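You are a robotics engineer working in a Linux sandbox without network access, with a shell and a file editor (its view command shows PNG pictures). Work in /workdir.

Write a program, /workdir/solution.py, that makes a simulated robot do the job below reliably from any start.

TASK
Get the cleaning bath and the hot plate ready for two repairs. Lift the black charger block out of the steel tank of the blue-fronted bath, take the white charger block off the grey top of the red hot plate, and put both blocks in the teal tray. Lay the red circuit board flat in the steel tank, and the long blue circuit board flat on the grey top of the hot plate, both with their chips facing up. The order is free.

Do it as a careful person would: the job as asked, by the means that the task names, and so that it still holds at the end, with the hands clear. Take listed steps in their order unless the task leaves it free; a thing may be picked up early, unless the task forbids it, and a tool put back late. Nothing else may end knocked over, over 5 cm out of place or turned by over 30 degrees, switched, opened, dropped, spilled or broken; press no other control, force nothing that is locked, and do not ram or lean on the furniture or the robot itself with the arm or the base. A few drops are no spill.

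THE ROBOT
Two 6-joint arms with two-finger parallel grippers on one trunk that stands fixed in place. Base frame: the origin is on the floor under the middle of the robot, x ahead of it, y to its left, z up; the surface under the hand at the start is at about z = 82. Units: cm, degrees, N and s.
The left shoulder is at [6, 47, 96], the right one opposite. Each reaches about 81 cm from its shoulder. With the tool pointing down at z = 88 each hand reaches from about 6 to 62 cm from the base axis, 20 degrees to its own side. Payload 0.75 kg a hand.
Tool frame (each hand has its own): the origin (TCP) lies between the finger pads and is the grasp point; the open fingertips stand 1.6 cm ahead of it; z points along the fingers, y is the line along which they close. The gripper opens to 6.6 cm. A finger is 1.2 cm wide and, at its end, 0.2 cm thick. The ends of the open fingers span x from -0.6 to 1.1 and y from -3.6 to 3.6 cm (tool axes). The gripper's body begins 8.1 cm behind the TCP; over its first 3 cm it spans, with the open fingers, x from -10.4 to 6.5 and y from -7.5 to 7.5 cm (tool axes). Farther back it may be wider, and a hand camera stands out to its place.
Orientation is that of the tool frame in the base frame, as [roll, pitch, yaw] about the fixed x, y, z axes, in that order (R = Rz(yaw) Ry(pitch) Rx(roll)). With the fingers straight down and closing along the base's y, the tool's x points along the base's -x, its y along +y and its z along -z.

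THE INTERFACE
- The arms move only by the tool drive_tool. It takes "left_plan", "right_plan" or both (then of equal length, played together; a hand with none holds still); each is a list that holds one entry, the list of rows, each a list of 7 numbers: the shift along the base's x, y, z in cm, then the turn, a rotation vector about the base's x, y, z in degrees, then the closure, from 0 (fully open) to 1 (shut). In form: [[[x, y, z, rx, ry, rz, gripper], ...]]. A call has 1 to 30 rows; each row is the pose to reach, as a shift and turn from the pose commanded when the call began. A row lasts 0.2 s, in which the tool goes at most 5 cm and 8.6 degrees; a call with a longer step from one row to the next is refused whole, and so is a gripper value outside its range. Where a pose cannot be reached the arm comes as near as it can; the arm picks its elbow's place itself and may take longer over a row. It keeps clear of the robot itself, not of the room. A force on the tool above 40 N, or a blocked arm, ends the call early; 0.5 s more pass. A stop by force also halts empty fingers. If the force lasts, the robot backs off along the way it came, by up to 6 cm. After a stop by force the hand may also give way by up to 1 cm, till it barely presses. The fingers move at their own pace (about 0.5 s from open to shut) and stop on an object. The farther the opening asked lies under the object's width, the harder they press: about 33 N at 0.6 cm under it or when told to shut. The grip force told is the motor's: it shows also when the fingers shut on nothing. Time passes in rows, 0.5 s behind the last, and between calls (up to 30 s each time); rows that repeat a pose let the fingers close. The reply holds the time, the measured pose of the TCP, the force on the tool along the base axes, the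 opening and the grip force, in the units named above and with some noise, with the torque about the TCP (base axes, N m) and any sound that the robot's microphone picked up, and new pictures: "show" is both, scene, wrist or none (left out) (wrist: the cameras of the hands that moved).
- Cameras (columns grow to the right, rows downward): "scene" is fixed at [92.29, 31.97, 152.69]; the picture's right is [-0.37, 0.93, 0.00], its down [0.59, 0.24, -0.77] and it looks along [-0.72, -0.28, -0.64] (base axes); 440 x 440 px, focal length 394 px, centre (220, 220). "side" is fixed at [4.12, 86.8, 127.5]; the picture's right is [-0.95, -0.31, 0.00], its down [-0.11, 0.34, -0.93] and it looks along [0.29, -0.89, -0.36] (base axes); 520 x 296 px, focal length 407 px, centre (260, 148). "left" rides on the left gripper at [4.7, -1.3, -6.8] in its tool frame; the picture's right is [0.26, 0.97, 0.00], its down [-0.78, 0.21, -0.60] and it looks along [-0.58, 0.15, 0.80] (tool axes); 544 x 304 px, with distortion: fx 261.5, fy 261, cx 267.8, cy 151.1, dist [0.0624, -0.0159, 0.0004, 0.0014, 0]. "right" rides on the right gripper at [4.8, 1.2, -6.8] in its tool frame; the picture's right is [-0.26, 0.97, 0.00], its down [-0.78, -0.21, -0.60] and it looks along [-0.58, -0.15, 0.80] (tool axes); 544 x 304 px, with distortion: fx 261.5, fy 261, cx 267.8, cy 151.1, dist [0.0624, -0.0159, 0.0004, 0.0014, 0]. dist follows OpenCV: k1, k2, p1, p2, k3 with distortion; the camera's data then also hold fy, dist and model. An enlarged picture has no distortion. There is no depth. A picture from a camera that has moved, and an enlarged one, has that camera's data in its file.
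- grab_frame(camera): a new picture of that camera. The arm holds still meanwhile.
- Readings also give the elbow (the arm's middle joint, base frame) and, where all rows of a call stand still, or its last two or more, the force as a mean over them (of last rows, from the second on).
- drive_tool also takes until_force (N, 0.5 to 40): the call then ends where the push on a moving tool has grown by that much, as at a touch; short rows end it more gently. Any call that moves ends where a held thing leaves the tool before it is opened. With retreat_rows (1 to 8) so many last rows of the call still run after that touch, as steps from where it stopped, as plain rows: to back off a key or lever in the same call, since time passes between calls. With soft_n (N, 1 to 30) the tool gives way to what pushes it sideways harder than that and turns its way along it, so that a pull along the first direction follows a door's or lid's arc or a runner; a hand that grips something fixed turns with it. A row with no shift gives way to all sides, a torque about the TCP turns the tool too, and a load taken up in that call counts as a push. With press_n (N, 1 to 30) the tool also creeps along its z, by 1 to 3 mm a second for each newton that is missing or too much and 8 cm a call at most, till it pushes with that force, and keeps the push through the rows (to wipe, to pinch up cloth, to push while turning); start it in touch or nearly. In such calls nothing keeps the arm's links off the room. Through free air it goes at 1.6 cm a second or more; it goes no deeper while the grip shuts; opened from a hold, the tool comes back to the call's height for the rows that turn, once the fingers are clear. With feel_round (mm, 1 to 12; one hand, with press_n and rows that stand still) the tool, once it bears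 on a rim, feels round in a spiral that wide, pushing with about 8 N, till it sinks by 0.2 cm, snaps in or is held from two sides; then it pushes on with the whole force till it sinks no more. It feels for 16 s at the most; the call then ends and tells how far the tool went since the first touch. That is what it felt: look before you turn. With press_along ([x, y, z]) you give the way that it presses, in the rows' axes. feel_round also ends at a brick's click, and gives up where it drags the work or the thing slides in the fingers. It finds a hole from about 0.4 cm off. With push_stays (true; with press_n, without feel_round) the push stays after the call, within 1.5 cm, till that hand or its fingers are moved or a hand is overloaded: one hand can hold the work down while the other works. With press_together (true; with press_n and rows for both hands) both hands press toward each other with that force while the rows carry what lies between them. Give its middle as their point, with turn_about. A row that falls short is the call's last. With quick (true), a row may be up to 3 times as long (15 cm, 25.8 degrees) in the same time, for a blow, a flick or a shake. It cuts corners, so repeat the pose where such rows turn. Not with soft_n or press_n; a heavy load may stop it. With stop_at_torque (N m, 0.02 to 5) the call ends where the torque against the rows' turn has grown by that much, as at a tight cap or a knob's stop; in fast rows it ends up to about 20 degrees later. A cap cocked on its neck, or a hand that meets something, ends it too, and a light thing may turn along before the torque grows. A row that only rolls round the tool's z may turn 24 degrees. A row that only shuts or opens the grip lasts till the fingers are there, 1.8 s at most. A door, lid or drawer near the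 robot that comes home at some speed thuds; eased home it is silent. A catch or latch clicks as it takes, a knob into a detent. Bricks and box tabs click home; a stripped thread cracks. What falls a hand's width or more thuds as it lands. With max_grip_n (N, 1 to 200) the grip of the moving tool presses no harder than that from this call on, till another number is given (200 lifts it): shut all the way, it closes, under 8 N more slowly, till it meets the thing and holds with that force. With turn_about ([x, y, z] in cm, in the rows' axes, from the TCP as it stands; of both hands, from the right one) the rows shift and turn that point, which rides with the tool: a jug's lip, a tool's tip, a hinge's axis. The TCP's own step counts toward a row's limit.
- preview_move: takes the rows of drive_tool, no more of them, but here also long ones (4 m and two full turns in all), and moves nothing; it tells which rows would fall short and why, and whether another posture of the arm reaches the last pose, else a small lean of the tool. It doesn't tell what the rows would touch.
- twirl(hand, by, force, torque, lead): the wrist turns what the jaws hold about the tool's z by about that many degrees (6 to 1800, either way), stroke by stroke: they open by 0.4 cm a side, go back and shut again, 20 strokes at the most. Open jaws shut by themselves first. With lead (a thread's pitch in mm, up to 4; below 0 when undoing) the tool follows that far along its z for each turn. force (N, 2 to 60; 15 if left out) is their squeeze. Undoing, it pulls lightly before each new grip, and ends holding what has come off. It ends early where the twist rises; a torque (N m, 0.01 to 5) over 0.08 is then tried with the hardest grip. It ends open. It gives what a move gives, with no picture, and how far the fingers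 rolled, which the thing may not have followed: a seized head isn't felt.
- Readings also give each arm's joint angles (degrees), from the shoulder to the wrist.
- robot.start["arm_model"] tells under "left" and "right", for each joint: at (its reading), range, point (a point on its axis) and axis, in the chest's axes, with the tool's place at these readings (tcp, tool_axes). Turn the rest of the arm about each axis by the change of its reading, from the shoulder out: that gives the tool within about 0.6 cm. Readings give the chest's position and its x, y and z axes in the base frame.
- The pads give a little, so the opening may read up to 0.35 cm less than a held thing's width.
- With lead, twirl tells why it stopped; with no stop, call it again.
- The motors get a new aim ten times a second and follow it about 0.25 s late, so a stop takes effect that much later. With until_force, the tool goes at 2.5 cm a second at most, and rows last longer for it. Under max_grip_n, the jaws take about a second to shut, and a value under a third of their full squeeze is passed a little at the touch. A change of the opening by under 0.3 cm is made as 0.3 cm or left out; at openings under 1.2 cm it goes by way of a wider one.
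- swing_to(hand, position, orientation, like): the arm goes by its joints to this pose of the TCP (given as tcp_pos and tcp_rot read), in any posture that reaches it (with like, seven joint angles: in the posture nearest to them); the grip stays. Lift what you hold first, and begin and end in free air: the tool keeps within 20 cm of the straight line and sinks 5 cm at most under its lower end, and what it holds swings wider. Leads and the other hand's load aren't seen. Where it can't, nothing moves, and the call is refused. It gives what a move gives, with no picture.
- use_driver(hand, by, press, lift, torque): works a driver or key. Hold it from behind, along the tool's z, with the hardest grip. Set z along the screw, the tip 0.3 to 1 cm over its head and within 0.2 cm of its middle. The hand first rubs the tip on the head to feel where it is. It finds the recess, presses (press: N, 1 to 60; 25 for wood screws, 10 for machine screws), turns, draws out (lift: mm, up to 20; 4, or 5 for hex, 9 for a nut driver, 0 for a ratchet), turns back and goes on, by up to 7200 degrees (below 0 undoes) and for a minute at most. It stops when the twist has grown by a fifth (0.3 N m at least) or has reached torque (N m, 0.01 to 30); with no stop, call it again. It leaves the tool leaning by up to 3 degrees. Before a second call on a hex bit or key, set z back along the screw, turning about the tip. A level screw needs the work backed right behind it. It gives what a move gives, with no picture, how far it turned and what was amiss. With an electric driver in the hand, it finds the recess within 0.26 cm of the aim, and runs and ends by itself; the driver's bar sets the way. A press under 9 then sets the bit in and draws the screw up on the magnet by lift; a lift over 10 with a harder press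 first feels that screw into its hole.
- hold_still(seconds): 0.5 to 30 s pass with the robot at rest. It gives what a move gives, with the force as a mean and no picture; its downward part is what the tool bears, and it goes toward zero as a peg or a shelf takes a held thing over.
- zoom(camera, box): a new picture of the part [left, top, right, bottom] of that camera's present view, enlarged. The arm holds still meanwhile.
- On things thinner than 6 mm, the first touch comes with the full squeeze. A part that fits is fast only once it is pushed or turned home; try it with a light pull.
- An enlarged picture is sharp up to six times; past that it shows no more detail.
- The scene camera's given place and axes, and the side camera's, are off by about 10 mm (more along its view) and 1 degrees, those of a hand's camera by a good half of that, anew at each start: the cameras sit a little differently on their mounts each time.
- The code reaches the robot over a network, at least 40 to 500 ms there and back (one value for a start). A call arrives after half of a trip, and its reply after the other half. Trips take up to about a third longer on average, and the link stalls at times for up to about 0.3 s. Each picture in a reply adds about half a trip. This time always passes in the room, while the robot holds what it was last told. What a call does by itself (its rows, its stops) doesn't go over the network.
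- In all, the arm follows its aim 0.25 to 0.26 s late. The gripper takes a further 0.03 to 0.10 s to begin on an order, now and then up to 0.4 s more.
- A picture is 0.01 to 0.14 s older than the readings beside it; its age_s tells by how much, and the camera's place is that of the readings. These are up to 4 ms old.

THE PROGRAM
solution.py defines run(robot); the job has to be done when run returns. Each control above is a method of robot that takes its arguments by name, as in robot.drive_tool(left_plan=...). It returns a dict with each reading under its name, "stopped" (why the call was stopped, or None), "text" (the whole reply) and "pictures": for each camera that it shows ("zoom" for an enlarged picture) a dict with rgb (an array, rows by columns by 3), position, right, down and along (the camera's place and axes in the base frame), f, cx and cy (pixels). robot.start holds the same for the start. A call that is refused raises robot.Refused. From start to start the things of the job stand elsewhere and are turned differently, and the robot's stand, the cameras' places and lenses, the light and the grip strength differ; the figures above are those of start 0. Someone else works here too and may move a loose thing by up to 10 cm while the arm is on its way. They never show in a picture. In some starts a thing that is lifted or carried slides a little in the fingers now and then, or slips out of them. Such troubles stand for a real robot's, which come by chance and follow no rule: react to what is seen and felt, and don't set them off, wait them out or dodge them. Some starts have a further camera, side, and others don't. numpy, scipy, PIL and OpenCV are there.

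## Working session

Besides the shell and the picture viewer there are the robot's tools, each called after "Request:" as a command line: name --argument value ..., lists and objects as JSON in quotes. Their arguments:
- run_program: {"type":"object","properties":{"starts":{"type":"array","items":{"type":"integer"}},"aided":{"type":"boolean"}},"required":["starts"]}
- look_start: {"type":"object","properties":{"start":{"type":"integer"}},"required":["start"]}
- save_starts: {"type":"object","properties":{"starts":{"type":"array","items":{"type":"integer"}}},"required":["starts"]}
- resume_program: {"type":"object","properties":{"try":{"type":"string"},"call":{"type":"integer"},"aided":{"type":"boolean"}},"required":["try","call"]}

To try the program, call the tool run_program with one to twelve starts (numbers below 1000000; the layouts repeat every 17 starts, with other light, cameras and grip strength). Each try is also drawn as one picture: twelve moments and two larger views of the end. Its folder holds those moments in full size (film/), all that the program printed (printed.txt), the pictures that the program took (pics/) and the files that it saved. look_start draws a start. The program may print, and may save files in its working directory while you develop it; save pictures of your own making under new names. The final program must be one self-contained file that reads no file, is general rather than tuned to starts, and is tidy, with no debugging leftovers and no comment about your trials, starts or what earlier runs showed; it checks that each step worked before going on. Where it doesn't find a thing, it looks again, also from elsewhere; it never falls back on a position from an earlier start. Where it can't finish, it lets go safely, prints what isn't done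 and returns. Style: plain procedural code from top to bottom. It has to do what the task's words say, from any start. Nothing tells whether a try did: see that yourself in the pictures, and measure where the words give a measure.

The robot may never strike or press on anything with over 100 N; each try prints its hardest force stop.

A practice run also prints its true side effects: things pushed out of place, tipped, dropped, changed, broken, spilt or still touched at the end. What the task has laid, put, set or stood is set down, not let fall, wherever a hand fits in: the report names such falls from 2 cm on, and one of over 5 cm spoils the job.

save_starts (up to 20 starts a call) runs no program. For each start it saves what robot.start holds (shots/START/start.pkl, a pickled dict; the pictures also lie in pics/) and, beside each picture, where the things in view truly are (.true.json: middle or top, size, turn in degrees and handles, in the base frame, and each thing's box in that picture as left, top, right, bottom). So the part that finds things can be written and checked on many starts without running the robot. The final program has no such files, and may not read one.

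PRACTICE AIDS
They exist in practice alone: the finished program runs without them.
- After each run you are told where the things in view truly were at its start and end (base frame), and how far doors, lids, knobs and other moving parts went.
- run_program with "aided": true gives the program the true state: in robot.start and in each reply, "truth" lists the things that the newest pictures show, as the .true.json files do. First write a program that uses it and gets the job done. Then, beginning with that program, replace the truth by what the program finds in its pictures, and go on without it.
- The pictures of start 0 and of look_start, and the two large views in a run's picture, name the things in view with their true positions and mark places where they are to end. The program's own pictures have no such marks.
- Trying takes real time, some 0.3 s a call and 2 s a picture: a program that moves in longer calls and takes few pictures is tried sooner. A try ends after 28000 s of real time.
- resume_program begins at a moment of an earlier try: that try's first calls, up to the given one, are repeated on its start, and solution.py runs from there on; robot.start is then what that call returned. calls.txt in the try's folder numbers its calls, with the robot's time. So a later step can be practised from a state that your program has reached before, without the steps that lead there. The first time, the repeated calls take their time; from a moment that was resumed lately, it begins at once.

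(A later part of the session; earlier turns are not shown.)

Request:
run_program --starts '[0,1,2,3,4,5,10,15]' --aided true

```text
start 0: the program ran to its end; ended at 500 s after 247 calls; force stops 0; side effects: none; picture: runs/009_start0/film.png
truly, at the start (base frame, cm): wall charger middle [36.6, 38.1, 92.5], turned -92.0 degrees; job tray middle [42.0, 10.5, 83.4], turned 2.0 degrees; wall charger middle [42.3, -25.5, 92.5], turned -34.0 degrees; logic board middle [31.4, 6.2, 82.2], turned 177.0 degrees; ultrasonic bath tank top [36.7, 38.1, 91.2], turned -90.0 degrees; logic board middle [30.5, -7.5, 82.2], turned 76.0 degrees; preheater plate top [39.0, -24.0, 91.2], turned -90.0 degrees; preheater middle [39.0, -24.0, 86.6], turned -90.0 degrees; preheater heat dial middle [29.0, -24.3, 85.6], turned to 0.0 degrees (shut 0.0, open 240.0); ultrasonic bath stop button middle [27.8, 30.4, 87.0], slid to -0.0 (shut 0.0, open 0.3); ultrasonic bath start button middle [27.8, 34.0, 87.0], slid to -0.0 (shut 0.0, open 0.3); tweezers middle [52.0, -13.0, 82.4], turned -80.0 degrees; preheater power switch middle [29.6, -30.5, 86.0], turned to -12.0 degrees (shut -12.0, open 12.0); mended lead right plug middle [53.0, -2.6, 82.6], turned -88.0 degrees; ultrasonic bath middle [36.7, 38.1, 89.3], turned -90.0 degrees; pry tool middle [56.0, -13.9, 82.3], turned -94.0 degrees
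truly, at the end (base frame, cm): wall charger middle [41.6, 16.1, 83.8], turned -178.0 degrees; job tray middle [41.8, 10.4, 83.4], turned 3.0 degrees; wall charger middle [42.2, 5.9, 83.8], turned 4.0 degrees; logic board middle [36.9, 39.1, 91.4], turned -89.0 degrees; ultrasonic bath tank top [36.7, 38.1, 91.2], turned -90.0 degrees; logic board middle [38.7, -24.1, 91.4], turned -57.0 degrees; preheater plate top [39.0, -24.0, 91.2], turned -90.0 degrees; ultrasonic bath start button middle [27.8, 34.0, 87.0], slid to -0.0 (shut 0.0, open 0.3); ultrasonic bath stop button middle [27.8, 30.4, 87.0], slid to -0.0 (shut 0.0, open 0.3); ultrasonic bath time dial middle [27.0, 39.0, 86.5], turned to 120.0 degrees (shut 0.0, open 240.0); preheater power switch middle [29.6, -30.5, 86.0], turned to -12.0 degrees (shut -12.0, open 12.0); ultrasonic bath middle [36.8, 38.1, 89.3], turned -90.0 degrees; preheater heat dial middle [29.0, -24.3, 85.6], turned to 0.0 degrees (shut 0.0, open 240.0); preheater middle [39.0, -24.0, 86.6], turned -90.0 degrees; ultrasonic bath cord middle [43.7, 48.0, 83.0]; screwdriver middle [50.7, -32.2, 82.6], turned 0.0 degrees
truly, parts that move: preheater heat dial turns from 0 (shut) to 240 (open) degrees: 0 at the start, 0 to 0 on the way, 0 at the end; ultrasonic bath stop button slides from 0 (shut) to 3 (open) mm: -0 at the start, -0 to -0 on the way, -0 at the end; ultrasonic bath start button slides from 0 (shut) to 3 (open) mm: -0 at the start, -0 to -0 on the way, -0 at the end; preheater power switch turns from -12 (shut) to 12 (open) degrees: -12 at the start, -12 to -12 on the way, -12 at the end; ultrasonic bath time dial turns from 0 (shut) to 240 (open) degrees: 120 at the start, 120 to 120 on the way, 120 at the end; board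 holder screw knob turns from 0 (shut) to 630 (open) degrees: 0 at the start, 0 to 0 on the way, 0 at the end; board holder jaw slides from 0 (shut) to 14 (open) mm: 0 at the start, 0 to 0 on the way, 0 at the end
                                                                                                                                                                                                                                                                                                                                                                                                                                                                                                                                                                                                                                                                                                                                                                                                                                                                                                                                                                                                                                                                                                                                                                                                                                                                                                                                                                                                                                                                                                                                                                                                                                                                                                                                                                                                                                                                                                                                                                                                                                                                                                                                                                                                                                                                          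                                                                                                                                                                                  ['moved? black charger', 'slid', 'black charger:ok', 'slid', 'red board:ok', 'white charger:ok', 'blue board:ok'] 247 calls 50 pictures

start 1: the program ran to its end; ended at 407 s after 214 calls; force stops 0; side effects: none; picture: runs/009_start1/film.png
truly, at the start (base frame, cm): wall charger middle [41.6, 33.1, 92.5], turned -92.0 degrees; job tray middle [46.0, 5.0, 83.2], turned 0.0 degrees; wall charger middle [38.5, -31.2, 92.5], turned -146.0 degrees; logic board middle [32.4, 6.8, 82.2], turned 145.0 degrees; ultrasonic bath tank top [41.7, 33.1, 91.2], turned -90.0 degrees; logic board middle [32.0, -12.8, 82.2], turned 161.0 degrees; preheater plate top [44.0, -29.0, 91.2], turned -90.0 degrees; preheater heat dial middle [34.0, -29.3, 85.6], turned to 0.0 degrees (shut 0.0, open 240.0); ultrasonic bath stop button middle [32.8, 25.4, 87.0], slid to -0.0 (shut 0.0, open 0.3); preheater middle [44.0, -29.0, 86.6], turned -90.0 degrees; ultrasonic bath start button middle [32.8, 29.0, 87.0], slid to -0.0 (shut 0.0, open 0.3); preheater power switch middle [34.6, -35.5, 86.0], turned to -12.0 degrees (shut -12.0, open 12.0); ultrasonic bath time dial middle [32.0, 34.0, 86.5], turned to 120.0 degrees (shut 0.0, open 240.0); ultrasonic bath middle [41.7, 33.1, 89.3], turned -90.0 degrees; tweezers middle [57.0, -18.0, 82.4], turned -80.0 degrees; mended lead right plug middle [58.0, -7.6, 82.6], turned -88.0 degrees
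truly, at the end (base frame, cm): wall charger middle [45.4, 10.4, 83.7], turned 180.0 degrees; job tray middle [45.7, 5.0, 83.2], turned 0.0 degrees; wall charger middle [45.6, -0.4, 83.7], turned -178.0 degrees; logic board middle [41.4, 33.3, 91.4], turned -88.0 degrees; ultrasonic bath tank top [41.7, 33.1, 91.2], turned -90.0 degrees; logic board middle [44.1, -29.5, 91.4], turned 121.0 degrees; preheater plate top [44.0, -29.0, 91.2], turned -90.0 degrees; ultrasonic bath time dial middle [32.0, 34.0, 86.5], turned to 120.0 degrees (shut 0.0, open 240.0); preheater power switch middle [34.6, -35.5, 86.0], turned to -12.0 degrees (shut -12.0, open 12.0); preheater heat dial middle [34.0, -29.3, 85.6], turned to 0.0 degrees (shut 0.0, open 240.0); ultrasonic bath middle [41.8, 33.1, 89.3], turned -90.0 degrees; preheater middle [44.0, -29.0, 86.6], turned -90.0 degrees; ultrasonic bath cord middle [48.9, 43.1, 83.3]; ultrasonic bath plug middle [48.5, 52.1, 84.2], turned -88.0 degrees; preheater cord middle [56.1, -33.8, 83.7]; screwdriver middle [55.7, -37.2, 82.6], turned 0.0 degrees
truly, parts that move: preheater heat dial turns from 0 (shut) to 240 (open) degrees: 0 at the start, 0 to 0 on the way, 0 at the end; ultrasonic bath stop button slides from 0 (shut) to 3 (open) mm: -0 at the start, -0 to -0 on the way, -0 at the end; ultrasonic bath start button slides from 0 (shut) to 3 (open) mm: -0 at the start, -0 to -0 on the way, -0 at the end; preheater power switch turns from -12 (shut) to 12 (open) degrees: -12 at the start, -12 to -12 on the way, -12 at the end; ultrasonic bath time dial turns from 0 (shut) to 240 (open) degrees: 120 at the start, 120 to 120 on the way, 120 at the end; board holder screw knob turns from 0 (shut) to 630 (open) degrees: 0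 at the start, 0 to 0 on the way, 0 at the end; board holder jaw slides from 0 (shut) to 14 (open) mm: 0 at the start, 0 to 0 on the way, 0 at the end
                                                                                                                                                                                                                                                                                                                                                                                                                                                                                                                                                                                                                                                                                                                                                                                                                                                                                                                                                                                                                                                                                                                                                                                                                                                                                                                                                                                                                                                                                                                                                                                                                                                                                                                                                                                                                                                                                                                                                                                                                                                                                                                                                                                                                                                                                                                                         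                                                                                                                                                           ['black charger:ok', 'red board:ok', 'white charger:ok', 'blue board:ok'] 214 calls 43 pictures

start 2: the program ran to its end; ended at 386 s after 227 calls; force stops 0; side effects: none; picture: runs/009_start2/film.png
truly, at the start (base frame, cm): wall charger middle [36.6, 33.1, 92.5], turned -92.0 degrees; job tray middle [41.0, 5.0, 83.2], turned 0.0 degrees; wall charger middle [38.5, -31.1, 92.5], turned -33.0 degrees; logic board middle [28.0, 7.5, 82.2], turned 18.0 degrees; ultrasonic bath tank top [36.7, 33.1, 91.2], turned -90.0 degrees; logic board middle [27.2, -8.3, 82.2], turned -26.0 degrees; preheater plate top [39.0, -29.0, 91.2], turned -90.0 degrees; ultrasonic bath stop button middle [27.8, 25.4, 87.0], slid to -0.0 (shut 0.0, open 0.3); preheater middle [39.0, -29.0, 86.6], turned -90.0 degrees; preheater heat dial middle [29.0, -29.3, 85.6], turned to 0.0 degrees (shut 0.0, open 240.0); ultrasonic bath middle [36.7, 33.1, 89.3], turned -90.0 degrees; ultrasonic bath time dial middle [27.0, 34.0, 86.5], turned to 120.0 degrees (shut 0.0, open 240.0); mended lead left half middle [52.1, 12.3, 82.4]; preheater power switch middle [29.6, -35.5, 86.0], turned to -12.0 degrees (shut -12.0, open 12.0); tweezers middle [52.0, -18.0, 82.4], turned -80.0 degrees; mended lead left plug middle [52.0, 18.6, 82.6], turned -88.0 degrees
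truly, at the end (base frame, cm): wall charger middle [39.9, 9.6, 83.7], turned 179.0 degrees; job tray middle [40.7, 4.7, 83.2], turned 0.0 degrees; wall charger middle [40.3, -0.8, 83.7], turned -1.0 degrees; logic board middle [36.6, 33.5, 91.4], turned 92.0 degrees; ultrasonic bath tank top [36.7, 33.1, 91.2], turned -90.0 degrees; logic board middle [39.2, -29.5, 91.4], turned -61.0 degrees; preheater plate top [39.0, -29.0, 91.2], turned -90.0 degrees; preheater power switch middle [29.6, -35.5, 86.0], turned to -12.0 degrees (shut -12.0, open 12.0); preheater heat dial middle [29.0, -29.3, 85.6], turned to 0.0 degrees (shut 0.0, open 240.0); ultrasonic bath middle [36.8, 33.1, 89.3], turned -90.0 degrees; preheater middle [39.0, -29.0, 86.6], turned -90.0 degrees; ultrasonic bath cord middle [43.9, 43.1, 83.3]; ultrasonic bath plug middle [43.5, 52.1, 84.2], turned -88.0 degrees; preheater cord middle [51.1, -33.8, 83.7]; screwdriver middle [50.7, -37.2, 82.6], turned 0.0 degrees; preheater plug middle [56.1, -39.0, 84.3], turned -90.0 degrees
truly, parts that move: ultrasonic bath stop button slides from 0 (shut) to 3 (open) mm: -0 at the start, -0 to -0 on the way, -0 at the end; preheater heat dial turns from 0 (shut) to 240 (open) degrees: 0 at the start, 0 to 0 on the way, 0 at the end; ultrasonic bath time dial turns from 0 (shut) to 240 (open) degrees: 120 at the start, 120 to 120 on the way, 120 at the end; preheater power switch turns from -12 (shut) to 12 (open) degrees: -12 at the start, -12 to -12 on the way, -12 at the end; ultrasonic bath start button slides from 0 (shut) to 3 (open) mm: -0 at the start, -0 to -0 on the way, -0 at the end; board holder screw knob turns from 0 (shut) to 630 (open) degrees: 0 at the start, 0 to 0 on the way, 0 at the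 end
                                                                                                                                                                                                                                                                                                                                                                                                                                                                                                                                                                                                                                                                                                                                                                                                                                                                                                                                                                                                                                                                                                                                                                                                                                                                                                                                                                                                                                                                                                                                                                                                                                                                                                                                                                                                                                                                                                                                                                                                                                                                                                                                                                                                                                                                                                                                                                                                                                                                 ['black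 charger:ok', 'red board:ok', 'white charger:ok', '!: the held thing left the tool', 'blue board:ok'] 227 calls 45 pictures

start 3: the program ran to its end; ended at 423 s after 233 calls; force stops 0; side effects: none; picture: runs/009_start3/film.png
truly, at the start (base frame, cm): wall charger middle [36.6, 33.1, 92.5], turned -92.0 degrees; job tray middle [41.0, 5.0, 83.2], turned 0.0 degrees; wall charger middle [43.4, -26.4, 92.5], turned -16.0 degrees; logic board middle [26.7, 4.4, 82.2], turned -179.0 degrees; ultrasonic bath tank top [36.7, 33.1, 91.2], turned -90.0 degrees; logic board middle [33.1, -9.9, 82.2], turned -93.0 degrees; preheater plate top [39.0, -29.0, 91.2], turned -90.0 degrees; ultrasonic bath stop button middle [27.8, 25.4, 87.0], slid to -0.0 (shut 0.0, open 0.3); preheater heat dial middle [29.0, -29.3, 85.6], turned to 0.0 degrees (shut 0.0, open 240.0); ultrasonic bath start button middle [27.8, 29.0, 87.0], slid to -0.0 (shut 0.0, open 0.3); preheater middle [39.0, -29.0, 86.6], turned -90.0 degrees; preheater power switch middle [29.6, -35.5, 86.0], turned to -12.0 degrees (shut -12.0, open 12.0); ultrasonic bath middle [36.7, 33.1, 89.3], turned -90.0 degrees; ultrasonic bath time dial middle [27.0, 34.0, 86.5], turned to 120.0 degrees (shut 0.0, open 240.0); tweezers middle [52.0, -18.0, 82.4], turned -80.0 degrees; mended lead right plug middle [53.0, -7.6, 82.6], turned -88.0 degrees
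truly, at the end (base frame, cm): wall charger middle [40.6, 8.3, 83.7], turned -129.0 degrees; job tray middle [40.7, 4.9, 83.2], turned 0.0 degrees; wall charger middle [38.8, 1.6, 83.7], turned -88.0 degrees; logic board middle [37.0, 33.7, 91.4], turned -88.0 degrees; ultrasonic bath tank top [36.7, 33.1, 91.2], turned -90.0 degrees; logic board middle [38.4, -28.8, 91.4], turned 116.0 degrees; preheater plate top [39.0, -29.0, 91.2], turned -90.0 degrees; ultrasonic bath time dial middle [27.0, 34.0, 86.5], turned to 120.0 degrees (shut 0.0, open 240.0); preheater power switch middle [29.6, -35.5, 86.0], turned to -12.0 degrees (shut -12.0, open 12.0); ultrasonic bath middle [36.8, 33.1, 89.3], turned -90.0 degrees; preheater heat dial middle [29.0, -29.3, 85.6], turned to 0.0 degrees (shut 0.0, open 240.0); preheater middle [39.0, -29.0, 86.6], turned -90.0 degrees; ultrasonic bath cord middle [43.9, 43.1, 83.4]; ultrasonic bath plug middle [43.6, 52.1, 84.2], turned -87.0 degrees; preheater cord middle [51.1, -33.8, 83.7]; screwdriver middle [50.7, -37.2, 82.6], turned 0.0 degrees
truly, parts that move: ultrasonic bath stop button slides from 0 (shut) to 3 (open) mm: -0 at the start, -0 to -0 on the way, -0 at the end; preheater heat dial turns from 0 (shut) to 240 (open) degrees: 0 at the start, 0 to 0 on the way, 0 at the end; ultrasonic bath start button slides from 0 (shut) to 3 (open) mm: -0 at the start, -0 to -0 on the way, -0 at the end; preheater power switch turns from -12 (shut) to 12 (open) degrees: -12 at the start, -12 to -12 on the way, -12 at the end; ultrasonic bath time dial turns from 0 (shut) to 240 (open) degrees: 120 at the start, 120 to 120 on the way, 120 at the end; board holder screw knob turns from 0 (shut) to 630 (open) degrees: 0 at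 the start, 0 to 0 on the way, 0 at the end; board holder jaw slides from 0 (shut) to 14 (open) mm: 0 at the start, 0 to 0 on the way, 0 at the end
                                                                                                                                                                                                                                                                                                                                                                                                                                                                                                                                                                                                                                                                                                                                                                                                                                                                                                                                                                                                                                                                                                                                                                                                                                                                                                                                                                                                                                                                                                                                                                                                                                                                                                                                                                                                                                                                                                                                                                                                                                                                                                                                                                                                                                                                                                                                            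                                                                                                                                ['black charger:ok', 'red board:ok', 'moved? white charger', 'white charger:ok', 'blue board:ok'] 233 calls 50 pictures

start 4: the program ran to its end; ended at 572 s after 279 calls; force stops 1, the hardest at 40 N; side effects: board solder job is still touched; picture: runs/009_start4/film.png
truly, at the start (base frame, cm): wall charger middle [36.6, 28.1, 92.5], turned -92.0 degrees; job tray middle [41.0, 0.0, 83.2], turned 0.0 degrees; wall charger middle [44.0, -33.5, 92.5], turned -142.0 degrees; logic board middle [27.7, 3.7, 82.2], turned -18.0 degrees; ultrasonic bath tank top [36.7, 28.1, 91.2], turned -90.0 degrees; logic board middle [31.0, -16.1, 82.2], turned -114.0 degrees; preheater plate top [39.0, -34.0, 91.2], turned -90.0 degrees; ultrasonic bath stop button middle [27.8, 20.4, 87.0], slid to -0.0 (shut 0.0, open 0.3); preheater middle [39.0, -34.0, 86.6], turned -90.0 degrees; preheater heat dial middle [29.0, -34.3, 85.6], turned to 0.0 degrees (shut 0.0, open 240.0); ultrasonic bath start button middle [27.8, 24.0, 87.0], slid to -0.0 (shut 0.0, open 0.3); ultrasonic bath middle [36.7, 28.1, 89.3], turned -90.0 degrees; mended lead right plug middle [53.0, -12.6, 82.6], turned -88.0 degrees; ultrasonic bath time dial middle [27.0, 29.0, 86.5], turned to 120.0 degrees (shut 0.0, open 240.0); tweezers middle [52.0, -23.0, 82.4], turned -80.0 degrees; preheater power switch middle [29.6, -40.5, 86.0], turned to -12.0 degrees (shut -12.0, open 12.0)
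truly, at the end (base frame, cm): wall charger middle [40.6, 5.1, 83.7], turned -179.0 degrees; job tray middle [40.2, -0.3, 83.2], turned -1.0 degrees; wall charger middle [40.9, -4.9, 83.7], turned -1.0 degrees; logic board middle [37.2, 28.8, 91.4], turned 92.0 degrees; ultrasonic bath tank top [36.7, 28.1, 91.2], turned -90.0 degrees; logic board middle [21.7, -35.9, 110.6], turned -90.0 degrees; preheater plate top [39.0, -34.0, 91.2], turned -90.0 degrees; preheater heat dial middle [29.0, -34.3, 85.6], turned to 0.0 degrees (shut 0.0, open 240.0); ultrasonic bath time dial middle [27.0, 29.0, 86.5], turned to 120.0 degrees (shut 0.0, open 240.0); ultrasonic bath start button middle [27.8, 24.0, 87.0], slid to -0.0 (shut 0.0, open 0.3); ultrasonic bath middle [36.7, 28.1, 89.3], turned -90.0 degrees; preheater middle [39.0, -34.0, 86.6], turned -90.0 degrees; ultrasonic bath stop button middle [27.8, 20.4, 87.0], slid to -0.0 (shut 0.0, open 0.3); ultrasonic bath plug middle [43.5, 47.1, 84.2], turned -88.0 degrees; ultrasonic bath cord middle [43.9, 38.1, 83.3]; preheater cord middle [51.1, -38.8, 83.7]
truly, parts that move: ultrasonic bath stop button slides from 0 (shut) to 3 (open) mm: -0 at the start, -0 to -0 on the way, -0 at the end; preheater heat dial turns from 0 (shut) to 240 (open) degrees: 0 at the start, 0 to 0 on the way, 0 at the end; ultrasonic bath start button slides from 0 (shut) to 3 (open) mm: -0 at the start, -0 to -0 on the way, -0 at the end; ultrasonic bath time dial turns from 0 (shut) to 240 (open) degrees: 120 at the start, 120 to 120 on the way, 120 at the end; preheater power switch turns from -12 (shut) to 12 (open) degrees: -12 at the start, -12 to -12 on the way, -12 at the end; board holder screw knob turns from 0 (shut) to 630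 (open) degrees: 0 at the start, 0 to 0 on the way, 0 at the end
                                                                                                                                                                                                                                                                                                                                                                                                                                                                                                                                                                                                                                                                                                                                                                                                                                                                                                                                                                                                                                                                                                                                                                                                                                                                                                                                                                                                                                                                                                                                                                                                                                                                                                                                                                                                                                                                                                                                                                                                                                                                                                                                                                                                                                                                                                                                                                                                                               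      ['black charger:ok', 'red board:ok', 'moved? white charger', 'white charger:ok', '! the force on the tool passed ', 'blue board:FAILED'] 279 calls 64 pictures

start 5: the program ran to its end; ended at 675 s after 320 calls; force stops 1, the hardest at 40 N; side effects: charger main is still touched; board short job was dropped, not set down; logic board was let fall 8 cm into its place; picture: runs/009_start5/film.png
truly, at the start (base frame, cm): wall charger middle [36.6, 33.1, 92.5], turned -92.0 degrees; job tray middle [42.2, 5.8, 83.4], turned -4.0 degrees; wall charger middle [37.5, -34.0, 92.5], turned -144.0 degrees; logic board middle [29.8, 10.7, 82.2], turned 3.0 degrees; ultrasonic bath tank top [36.7, 33.0, 91.2], turned -90.0 degrees; logic board middle [32.1, -13.7, 82.2], turned -36.0 degrees; preheater plate top [39.0, -29.0, 91.2], turned -90.0 degrees; ultrasonic bath middle [36.8, 33.0, 89.3], turned -90.0 degrees; mended lead left half middle [52.1, 12.3, 82.4]; mended lead left plug middle [52.0, 18.6, 82.6], turned -88.0 degrees; sleeved splice middle [52.5, 5.5, 82.6], turned -88.0 degrees; preheater heat dial middle [28.9, -29.3, 85.6], turned to 0.0 degrees (shut 0.0, open 240.0); preheater middle [39.0, -29.0, 86.6], turned -90.0 degrees; mended lead right half middle [52.9, -1.4, 82.4]; preheater power switch middle [29.6, -35.5, 86.0], turned to -12.0 degrees (shut -12.0, open 12.0); mended lead right plug middle [53.0, -7.6, 82.6], turned -88.0 degrees
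truly, at the end (base frame, cm): wall charger middle [42.0, 11.0, 83.8], turned 176.0 degrees; job tray middle [41.8, 6.0, 83.4], turned -6.0 degrees; wall charger middle [21.6, -36.0, 109.2], turned -91.0 degrees; logic board middle [35.9, 29.6, 91.4], turned 85.0 degrees; ultrasonic bath tank top [36.7, 33.1, 91.2], turned -90.0 degrees; logic board middle [32.1, -13.7, 82.2], turned -36.0 degrees; preheater plate top [39.0, -29.0, 91.2], turned -90.0 degrees; preheater heat dial middle [29.0, -29.3, 85.6], turned to 0.0 degrees (shut 0.0, open 240.0); ultrasonic bath middle [36.8, 33.1, 89.3], turned -90.0 degrees; preheater middle [39.0, -29.0, 86.6], turned -90.0 degrees; ultrasonic bath cord middle [43.9, 43.1, 83.3]; ultrasonic bath plug middle [43.5, 52.1, 84.2], turned -88.0 degrees; preheater cord middle [51.1, -33.9, 83.7]; screwdriver middle [50.7, -37.2, 82.6], turned 0.0 degrees; preheater plug middle [56.0, -39.0, 84.3], turned -90.0 degrees; mended lead left plug middle [52.0, 18.6, 82.6], turned -88.0 degrees
truly, parts that move: preheater heat dial turns from 0 (shut) to 240 (open) degrees: 0 at the start, 0 to 0 on the way, 0 at the end; preheater power switch turns from -12 (shut) to 12 (open) degrees: -12 at the start, -12 to -12 on the way, -12 at the end; ultrasonic bath time dial turns from 0 (shut) to 240 (open) degrees: 120 at the start, 120 to 120 on the way, 120 at the end; ultrasonic bath start button slides from 0 (shut) to 3 (open) mm: -0 at the start, -0 to -0 on the way, -0 at the end; ultrasonic bath stop button slides from 0 (shut) to 3 (open) mm: -0 at the start, -0 to -0 on the way, -0 at the end; board holder screw knob turns from 0 (shut) to 630 (open) degrees: 0 at the start, 0 to 0 on the way, 0 at the end; board holder jaw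 slides from 0 (shut) to 14 (open) mm: 0 at the start, 0 to 0 on the way, 0 at the end; solder top drawer slides from 0 (shut) to 380 (open) mm: 0 at the start, 0 to 0 on the way, 0 at the end
                                                                                                                                                                                                                                                                                                                                                                                                                                                                                                                                                                                                                                                                                                                                                                                                                                                                                                                                                                                                                                                                                                                                                                                                                                                                                                                                                                                                                                                                                                                                                                                                                                                                                                                                                                                                                                                                                                                                                                                                                                                                                                                                                                                                                                                                                               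         ['moved? black charger', 'slid', 'black charger:ok', '!the held thing left the tool; ', 'slid', '! the held thing left the tool;', 'red board:ok', '! the force on the tool passed ', 'moved? white charger', 'moved? white charger', 'slid', 'white charger:FAILED'] 320 calls 76 pictures

start 10: the program ran to its end; ended at 391 s after 233 calls; force stops 0; side effects: none; picture: runs/009_start10/film.png
truly, at the start (base frame, cm): wall charger middle [36.6, 33.1, 92.5], turned -92.0 degrees; job tray middle [41.0, 5.0, 83.2], turned 0.0 degrees; wall charger middle [41.3, -30.8, 92.5], turned -84.0 degrees; logic board middle [29.1, 4.5, 82.2], turned -25.0 degrees; ultrasonic bath tank top [36.7, 33.0, 91.2], turned -90.0 degrees; logic board middle [33.9, -16.2, 82.2], turned 93.0 degrees; preheater plate top [39.0, -29.0, 91.2], turned -90.0 degrees; ultrasonic bath stop button middle [27.8, 25.4, 87.0], slid to -0.0 (shut 0.0, open 0.3); preheater middle [39.0, -29.0, 86.6], turned -90.0 degrees; preheater heat dial middle [28.9, -29.3, 85.6], turned to 0.0 degrees (shut 0.0, open 240.0); ultrasonic bath middle [36.8, 33.0, 89.3], turned -90.0 degrees; preheater power switch middle [29.6, -35.5, 86.0], turned to -12.0 degrees (shut -12.0, open 12.0); mended lead left half middle [52.1, 12.3, 82.4]; ultrasonic bath time dial middle [27.0, 34.0, 86.5], turned to 120.0 degrees (shut 0.0, open 240.0); mended lead left plug middle [52.0, 18.6, 82.6], turned -88.0 degrees; tweezers middle [52.0, -18.0, 82.4], turned -80.0 degrees
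truly, at the end (base frame, cm): wall charger middle [40.4, 9.6, 83.7], turned 179.0 degrees; job tray middle [40.4, 4.7, 83.2], turned -1.0 degrees; wall charger middle [40.3, -0.6, 83.7], turned -20.0 degrees; logic board middle [36.3, 32.6, 91.4], turned 91.0 degrees; ultrasonic bath tank top [36.7, 33.1, 91.2], turned -90.0 degrees; logic board middle [38.9, -29.8, 91.4], turned 120.0 degrees; preheater plate top [39.0, -29.0, 91.2], turned -90.0 degrees; preheater power switch middle [29.6, -35.5, 86.0], turned to -12.0 degrees (shut -12.0, open 12.0); ultrasonic bath middle [36.7, 33.1, 89.3], turned -90.0 degrees; preheater heat dial middle [28.9, -29.3, 85.6], turned to 0.0 degrees (shut 0.0, open 240.0); preheater middle [39.0, -29.0, 86.6], turned -90.0 degrees; ultrasonic bath cord middle [43.9, 43.1, 83.4]; ultrasonic bath plug middle [43.6, 52.1, 84.2], turned -88.0 degrees; preheater cord middle [51.1, -33.8, 83.7]; screwdriver middle [50.7, -37.2, 82.6], turned 0.0 degrees; preheater plug middle [56.0, -39.0, 84.3], turned -90.0 degrees
truly, parts that move: ultrasonic bath stop button slides from 0 (shut) to 3 (open) mm: -0 at the start, -0 to -0 on the way, -0 at the end; preheater heat dial turns from 0 (shut) to 240 (open) degrees: 0 at the start, 0 to 0 on the way, 0 at the end; preheater power switch turns from -12 (shut) to 12 (open) degrees: -12 at the start, -12 to -12 on the way, -12 at the end; ultrasonic bath time dial turns from 0 (shut) to 240 (open) degrees: 120 at the start, 120 to 120 on the way, 120 at the end; ultrasonic bath start button slides from 0 (shut) to 3 (open) mm: -0 at the start, -0 to -0 on the way, -0 at the end; board holder screw knob turns from 0 (shut) to 630 (open) degrees: 0 at the start, 0 to 0 on the way, 0 at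 the end; board holder jaw slides from 0 (shut) to 14 (open) mm: 0 at the start, 0 to 0 on the way, 0 at the end
                                                                                                                                                                                                                                                                                                                                                                                                                                                                                                                                                                                                                                                                                                                                                                                                                                                                                                                                                                                                                                                                                                                                                                                                                                                                                                                                                                                                                                                                                                                                                                                                                                                                                                                                                                                                                                                                                                                                                                                                                                                                                                                                                                                                                                                                                                                                                                               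                                                                                         ['black charger:ok', 'moved? red board', 'red board:ok', 'white charger:ok', 'slid', 'blue board:ok'] 233 calls 47 pictures

start 15: the program ran to its end; ended at 613 s after 302 calls; force stops 0; side effects: none; picture: runs/009_start15/film.png
truly, at the start (base frame, cm): wall charger middle [36.6, 28.1, 92.5], turned -92.0 degrees; job tray middle [41.0, 0.0, 83.2], turned 0.0 degrees; wall charger middle [33.8, -31.0, 92.5], turned -65.0 degrees; logic board middle [26.9, 10.3, 82.2], turned -123.0 degrees; ultrasonic bath tank top [36.7, 28.0, 91.2], turned -90.0 degrees; logic board middle [35.1, -21.6, 82.2], turned 88.0 degrees; preheater plate top [39.0, -34.0, 91.2], turned -90.0 degrees; ultrasonic bath stop button middle [27.8, 20.4, 87.0], slid to -0.0 (shut 0.0, open 0.3); ultrasonic bath start button middle [27.8, 24.0, 87.0], slid to -0.0 (shut 0.0, open 0.3); ultrasonic bath time dial middle [27.0, 29.0, 86.5], turned to 120.0 degrees (shut 0.0, open 240.0); ultrasonic bath middle [36.8, 28.0, 89.3], turned -90.0 degrees; preheater middle [39.0, -34.0, 86.6], turned -90.0 degrees; preheater heat dial middle [28.9, -34.3, 85.6], turned to 0.0 degrees (shut 0.0, open 240.0); preheater power switch middle [29.6, -40.5, 86.0], turned to -12.0 degrees (shut -12.0, open 12.0); mended lead left plug middle [52.0, 13.6, 82.6], turned -88.0 degrees; mended lead left half middle [52.1, 7.3, 82.4]
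truly, at the end (base frame, cm): wall charger middle [40.3, 5.0, 83.7], turned 179.0 degrees; job tray middle [40.7, 0.0, 83.2], turned 0.0 degrees; wall charger middle [39.9, -4.8, 83.7], turned 0.0 degrees; logic board middle [36.5, 28.0, 91.4], turned -90.0 degrees; ultrasonic bath tank top [36.7, 28.0, 91.2], turned -90.0 degrees; logic board middle [38.6, -34.2, 91.4], turned 110.0 degrees; preheater plate top [39.0, -34.0, 91.2], turned -90.0 degrees; preheater power switch middle [29.6, -40.5, 86.0], turned to -12.0 degrees (shut -12.0, open 12.0); preheater heat dial middle [28.9, -34.3, 85.6], turned to 0.0 degrees (shut 0.0, open 240.0); ultrasonic bath middle [36.8, 28.0, 89.3], turned -90.0 degrees; preheater middle [39.0, -34.0, 86.6], turned -90.0 degrees; ultrasonic bath plug middle [43.5, 47.1, 84.2], turned -88.0 degrees; ultrasonic bath cord middle [43.9, 38.1, 83.3]; preheater cord middle [51.1, -38.8, 83.7]; screwdriver middle [50.7, -42.2, 82.6], turned 0.0 degrees; preheater plug middle [56.0, -44.0, 84.3], turned -90.0 degrees
truly, parts that move: ultrasonic bath stop button slides from 0 (shut) to 3 (open) mm: -0 at the start, -0 to -0 on the way, -0 at the end; ultrasonic bath start button slides from 0 (shut) to 3 (open) mm: -0 at the start, -0 to -0 on the way, -0 at the end; ultrasonic bath time dial turns from 0 (shut) to 240 (open) degrees: 120 at the start, 120 to 120 on the way, 120 at the end; preheater heat dial turns from 0 (shut) to 240 (open) degrees: 0 at the start, 0 to 0 on the way, 0 at the end; preheater power switch turns from -12 (shut) to 12 (open) degrees: -12 at the start, -12 to -12 on the way, -12 at the end; board holder screw knob turns from 0 (shut) to 630 (open) degrees: 0 at the start, 0 to 0 on the way, 0 at the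 end
                                                                                                                                                                                                                                                                                                                                                                                                                                                                                                                                                                                                                                                                                                                                                                                                                                                                                                                                                                                                                                                                                                                                                                                                                                                                                                                                                                                                                                                                                                                                                                                                                                                                                                                                                                                                                                                                                                                                                                                                                                                                                                                                                                                                                                                                                                                                                                                                                                                                                    ['black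 charger:ok', 'slid', 'red board:ok', 'white charger:ok', 'slid', 'blue board:ok'] 302 calls 64 pictures
```

```bash
cd /workdir && ls && ls runs | tail -30 && cat src/a_geom.py src/b_arm.py
```

```text
__pycache__
dev
pics
runs
shots
solution.py
src
start0
002_start0
003_start2
004_start2
005_start2
006_start2
007_start0
007_start12
007_start15
007_start4
007_start7
007_start9
008_start0
008_start1
008_start10
008_start2
009_start0
009_start1
009_start10
009_start15
009_start2
009_start3
009_start4
009_start5
"""Clear the cleaning bath and the hot plate, and lay a circuit board in each.

All lengths are in cm and all angles in degrees, in the robot's base frame.  A pose is a pair (place, axes).
The pose of a hand is that of the point between its two fingertip edges.
"""
from itertools import product
from types import SimpleNamespace

import cv2
import numpy as np
from scipy.ndimage import map_coordinates, maximum_filter1d
from scipy.optimize import least_squares
from scipy.spatial.transform import Rotation

BENCH = 82.0
UP = np.array([0.0, 0.0, 1.0])
TIP = np.array([0.3, 0.0, 1.6])                 # the middle of the fingertip edges in the tool frame
OPEN = 6.6
FINGERS_DOWN = np.diag([-1.0, 1.0, -1.0])

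WORK_AREA = (27.0, 46.0)                        # in x: between the bench's front edge and the tools behind
BOARD_RINGS = np.array([[-4.43, -1.86, 0.16], [4.43, -1.86, 0.16], [4.43, 1.86, 0.16], [-4.43, 1.86, 0.16]])


class Trouble(Exception):
    """A step did not work."""


# ---------------------------------------------------------------- geometry

def turn(vector):
    return Rotation.from_rotvec(vector, degrees=True).as_matrix()


def turn_vector(matrix):
    return Rotation.from_matrix(matrix).as_rotvec(degrees=True)


def spin(yaw):
    return turn([0.0, 0.0, yaw])


def wrap(angle, period=360.0):
    return (angle + period / 2) % period - period / 2


def unit(vector):
    return vector / np.linalg.norm(vector, axis=-1, keepdims=True)


def heading(axes):
    """The yaw of a thing or a hand, told by its y axis."""
    return np.degrees(np.arctan2(-axes[0, 1], axes[1, 1]))


def hand_axes(yaw, lean=0.0):
    """Fingers down with the camera looking along yaw; a lean swings the fingertips that way."""
    return spin(yaw) @ turn([0.0, -lean, 0.0]) @ FINGERS_DOWN


def inverse(pose):
    return -pose[0] @ pose[1], pose[1].T


def placed(pose, points):
    return pose[0] + np.asarray(points, float) @ pose[1].T


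def local(pose, points):
    return (np.asarray(points, float) - pose[0]) @ pose[1]


def joined(outer, inner):
    return placed(outer, inner[0]), outer[1] @ inner[1]


def relative(outer, pose):
    return local(outer, pose[0]), outer[1].T @ pose[1]


def nudged(pose, change):
    """The pose shifted by change[:3] and turned about its own place by change[3:]."""
    return pose[0] + change[:3], turn(change[3:]) @ pose[1]


def difference(pose, other):
    return np.r_[pose[0] - other[0], turn_vector(pose[1] @ other[1].T)]


def raised(pose, height):
    return pose[0] + height * UP, pose[1]


# ---------------------------------------------------------------- cameras

def make_view(picture):
    axes = np.array([picture["right"], picture["down"], picture["along"]], float).T
    return SimpleNamespace(
        rgb=np.asarray(picture["rgb"], np.float32),
        pose=(np.array(picture["position"], float), Rotation.from_matrix(axes).as_matrix()),
        focal=np.array([picture["f"], picture.get("fy", picture["f"])], float),
        centre=np.array([picture["cx"], picture["cy"]], float) - 0.5,
        dist=np.array(picture.get("dist", np.zeros(5)), float),
        clear=np.ones(picture["rgb"].shape[:2], np.float32))


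def project(view, points, pose=None):
    """The pixels of points; those behind the camera land far outside the picture."""
    seen = local(pose or view.pose, points)
    x, y = (np.clip(seen[..., i] / np.maximum(seen[..., 2], 0.01), -1.7, 1.7) for i in (0, 1))
    k1, k2, p1, p2 = view.dist[:4]
    r2 = np.minimum(x * x + y * y, 2.5)
    radial = 1 + k1 * r2 + k2 * r2 * r2
    bent = np.stack([x * radial + 2 * p1 * x * y + p2 * (r2 + 2 * x * x),
                     y * radial + p1 * (r2 + 2 * y * y) + 2 * p2 * x * y], -1)
    return np.where(seen[..., 2:] > 0.5, bent * view.focal + view.centre, -999.0)


def sample(image, pixels, order=1):
    return map_coordinates(image, [pixels[..., 1], pixels[..., 0]], order=order)


def grid(size, scale):
    """Points of a plane, scale to the cm, around its middle."""
    counts = [2 * int(round(side * scale / 2)) + 1 for side in size]
    x, y = np.meshgrid(*[(np.arange(n) - n // 2) / scale for n in counts])
    return np.stack([x, y, np.zeros_like(x)], -1)


def top_view(view, points):
    """The colours that the camera sees at a grid of points, and where it sees them at all."""
    pixels = project(view, points).astype(np.float32)
    return (cv2.remap(view.rgb, pixels, None, cv2.INTER_CUBIC, borderMode=cv2.BORDER_REPLICATE),
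            cv2.remap(view.clear, pixels, None, cv2.INTER_LINEAR) > 0.99)



# ---------------------------------------------------------------- the arms

def make_hand(robot, name):
    model = robot.start["arm_model"][name]
    points = np.array(model["point"])
    hand = SimpleNamespace(
        robot=robot, name=name, side=1 if name == "left" else -1, reply=robot.start, opening=OPEN,
        shoulder=points[1] + robot.start["chest position"],
        links=[np.linalg.norm(a - b) for a, b in ((points[3], points[1]), (points[5], points[3]))],
        length=np.linalg.norm(points[5] - model["tcp"]) + TIP[2],
        flaws=np.zeros(13), load=None, grip=None)
    hand.aim = hand.wish = read_pose(hand)
    hand.mount = hand.given_mount = relative(hand.aim, make_view(robot.start["pictures"][name]).pose)
    return hand


def read_pose(hand):
    axes = Rotation.from_euler("xyz", hand.reply[hand.name + "_tcp_rot"], degrees=True).as_matrix()
    return hand.reply[hand.name + "_tcp_pos"] + axes @ TIP, axes


def gap(hand):
    return hand.reply[hand.name + "_finger_gap"]


def bearing(hand, point):
    return np.degrees(np.arctan2(point[1] - hand.shoulder[1], point[0] - hand.shoulder[0]))


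def arm_shape(hand, pose):
    """Elbow and wrist for a pose of the hand."""
    wrist = pose[0] - hand.length * pose[1][:, 2]
    out = wrist - hand.shoulder
    span, (upper, fore) = np.linalg.norm(out), hand.links
    rise = np.arcsin(out[2] / span) + np.arccos(np.clip((span ** 2 + upper ** 2 - fore ** 2) / (2 * span * upper), -1, 1))
    return hand.shoulder + upper * (np.cos(rise) * unit(out * [1, 1, 0]) + np.sin(rise) * UP), wrist


def wrist_roll(hand, pose):
    return wrap(heading(pose[1]) - bearing(hand, arm_shape(hand, pose)[1]))


def spare_reach(hand, pose):
    """How far the arm is from its limits at a pose, in cm or their like; below 0 it cannot get there."""
    elbow, wrist = arm_shape(hand, pose)
    span, bend = np.linalg.norm(wrist - hand.shoulder), np.degrees(np.arccos(unit(wrist - elbow) @ pose[1][:, 2]))
    return min(sum(hand.links) - 1.5 - span, span - 22, (bend - 20) / 3, (120 - bend) / 3,
               (160 - abs(wrist_roll(hand, pose))) / 5)


def flaw_effects(hand, pose):
    """How each flaw (six joint offsets, the tool's shift and turn, the stand's height) moves the hand."""
    elbow, wrist = arm_shape(hand, pose)
    across, forearm, tool = spin(bearing(hand, wrist))[:, 1], unit(wrist - elbow), pose[1][:, 2]
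    axes = np.array([UP, across, across, forearm, unit(np.cross(forearm, tool)), tool])
    points = np.array([hand.shoulder, hand.shoulder, elbow, wrist, wrist, wrist])
    effects = np.zeros((6, 13))
    effects[:3, :6], effects[3:, :6] = np.radians(np.cross(axes, pose[0] - points)).T, axes.T
    effects[:3, 6:9], effects[3:, 9:12], effects[2, 12] = pose[1], pose[1], 1.0
    return effects


def corrected(hand, pose):
    """The true pose of a hand that reads this one."""
    return nudged(pose, flaw_effects(hand, pose) @ hand.flaws)


def uncorrected(hand, pose):
    guess = nudged(pose, -flaw_effects(hand, pose) @ hand.flaws)
    return nudged(pose, -flaw_effects(hand, guess) @ hand.flaws)


def hand_pose(hand):
    return corrected(hand, read_pose(hand))


def drive(hand, poses):
    """Command the poses, one a row, in the frame of the readings."""
    closure = float(np.clip(1 - hand.opening / OPEN, 0, 1))
    for first in range(0, len(poses), 30):
        part = poses[first:first + 30]
        tcp = placed(hand.aim, -TIP)
        rows = [[*map(float, placed(pose, -TIP) - tcp), *map(float, turn_vector(pose[1] @ hand.aim[1].T)), closure]
                for pose in part]
        hand.reply = hand.robot.drive_tool(**{hand.name + "_plan": [rows]})
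        hand.aim = part[-1]
        if hand.reply["stopped"]:
            hand.aim, hand.wish = read_pose(hand), hand_pose(hand)
            raise Trouble(f"the {hand.name} hand was stopped: {hand.reply['stopped']}")


def way(hand, start, end, step):
    """Poses along a straight line; the hand turns the way round that its wrist allows."""
    yaws = [wrist_roll(hand, pose) + bearing(hand, arm_shape(hand, pose)[1]) for pose in (start, end)]
    twist = yaws[1] - yaws[0]
    rest = turn_vector(spin(-twist) @ end[1] @ start[1].T)
    count = int(max(np.linalg.norm(end[0] - start[0]) / step, (abs(twist) + np.linalg.norm(rest)) / 7)) + 1
    return [(start[0] + part * (end[0] - start[0]), spin(part * twist) @ turn(part * rest) @ start[1])
            for part in np.arange(1, count + 1) / count]


def move(hand, waypoints, step=2.5):
    poses = [hand.aim]
    for pose in waypoints:
        poses += way(hand, poses[-1], uncorrected(hand, pose), step)
    hand.wish = waypoints[-1]
    drive(hand, poses[1:] + poses[-1:])


def steer(hand, pose, step=0.5):
    """Go on to a pose nearby, making up for how far the soft joints have left the hand off the last one."""
    poses = way(hand, hand.aim, nudged(hand.aim, difference(pose, hand_pose(hand))), step)
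    hand.wish = pose
    drive(hand, poses + poses[-1:])


def set_opening(hand, opening):
    if opening != hand.opening:
        hand.opening = opening
        drive(hand, [hand.aim] * 4)


# ---------------------------------------------------------------- the hand cameras

def finger_edges():
    """Points along the three straight edges that outline each open fingertip, and the edges' directions."""
    edges = []
    for side in (-1, 1):
        near, far = (np.array([x, side * (OPEN / 2 - 0.012), 0.0]) for x in (0.49, -0.49))
        back = near + [0.0, side * 0.22, 0.0]
        own = [(far + [-0.877, side * 0.245, -2.5], far), (far, near), (back, back + [0.52, side * 1.08, -2.5])]
        edges += own if side < 0 else [edge[::-1] for edge in own]
    parts = np.linspace(0.08, 0.92, 12)
    return (np.array([start + part * (end - start) for start, end in edges for part in parts]),
            np.array([end - start for start, end in edges for _ in parts]))


def find_mount(hand, views):
    """Find how the camera sits on the hand from the outline of the open fingers; tells what share of it fits."""
    view, (points, runs) = views[0], finger_edges()
    bright = cv2.GaussianBlur(np.max([each.rgb.max(2) for each in views], axis=0), (0, 0), 0.8)
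    along = project(view, points + 0.01 * runs, hand.given_mount) - project(view, points, hand.given_mount)
    normals = unit(np.c_[-along[:, 1], along[:, 0]])
    steps = np.arange(-2.0, 2.01, 0.1)
    shifts = np.stack(np.meshgrid(steps, steps, steps[::3]), -1).reshape(-1, 1, 3)
    pixels = project(view, points - shifts, hand.given_mount)
    outside, inside = (sample(bright, pixels + side * 2.5 * normals) + 20 for side in (1, -1))
    contrast = np.minimum(np.log(outside / inside), 0.6).mean(1)
    change = np.r_[shifts[contrast.argmax(), 0], 0.0, 0.0, 0.0]
    for width in (4, 3, 2):
        offsets = np.arange(-width, width + 0.01, 0.1)
        pixels = project(view, points, nudged(hand.given_mount, change))
        slope = np.gradient(sample(bright, pixels[:, None] + offsets[:, None] * normals[:, None], 3), axis=1)
        found, sharp = pixels + offsets[slope.argmax(1), None] * normals, slope.max(1) > 0.4

        def misses(change):
            off = project(view, points, nudged(hand.given_mount, change)) - found
            return np.r_[(off * normals).sum(1)[sharp], 0.8 * change[3:]]

        fit = least_squares(misses, change, loss="cauchy", f_scale=0.4)
        change = fit.x
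    hand.mount = nudged(hand.given_mount, change)
    return np.sum(abs(fit.fun[:-3]) < 0.7) / len(points)


def free_of_fingers(hand, view):
    """1 where the fingers and their load leave the picture free."""
    clear = np.ones(view.rgb.shape[:2], np.uint8)
    rows, columns = clear.shape
    shapes = [project(view, local(hand.grip, hand.load.points * 1.15), hand.mount)] if hand.load else []
    for side in (-1, 1):
        corners = [[x, side * (gap(hand) / 2 - 0.1 + y), -height] for height, xs, ys in
                   ((-0.1, (-0.6, 0.6), (0.0, 0.45)), (5.0, (-2.4, 1.7), (0.3, 2.7))) for x in xs for y in ys]
        seen = local(hand.mount, corners)
        pixels = seen[:, :2] / seen[:, 2:] * view.focal + view.centre
        shapes += [np.vstack([pixels, project(view, corners[:4], hand.mount)]),
                   np.vstack([pixels[4:], [[columns * (side > 0), rows], [pixels[4, 0], 1.2 * rows]]])]
    for shape in shapes:
        cv2.fillConvexPoly(clear, cv2.convexHull(shape[shape[:, 0] != -999].astype(np.int32)), 0)
    return clear.astype(np.float32)


def look(hand):
    view = make_view(hand.robot.grab_frame(camera=hand.name)["pictures"][hand.name])
    view.reading = joined(view.pose, inverse(hand.given_mount))
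    return put_right(hand, view)


def put_right(hand, view):
    """Give a view the camera's true place, as far as it is known by now."""
    view.pose = joined(corrected(hand, view.reading), hand.mount)
    view.clear = free_of_fingers(hand, view)
    return view
```

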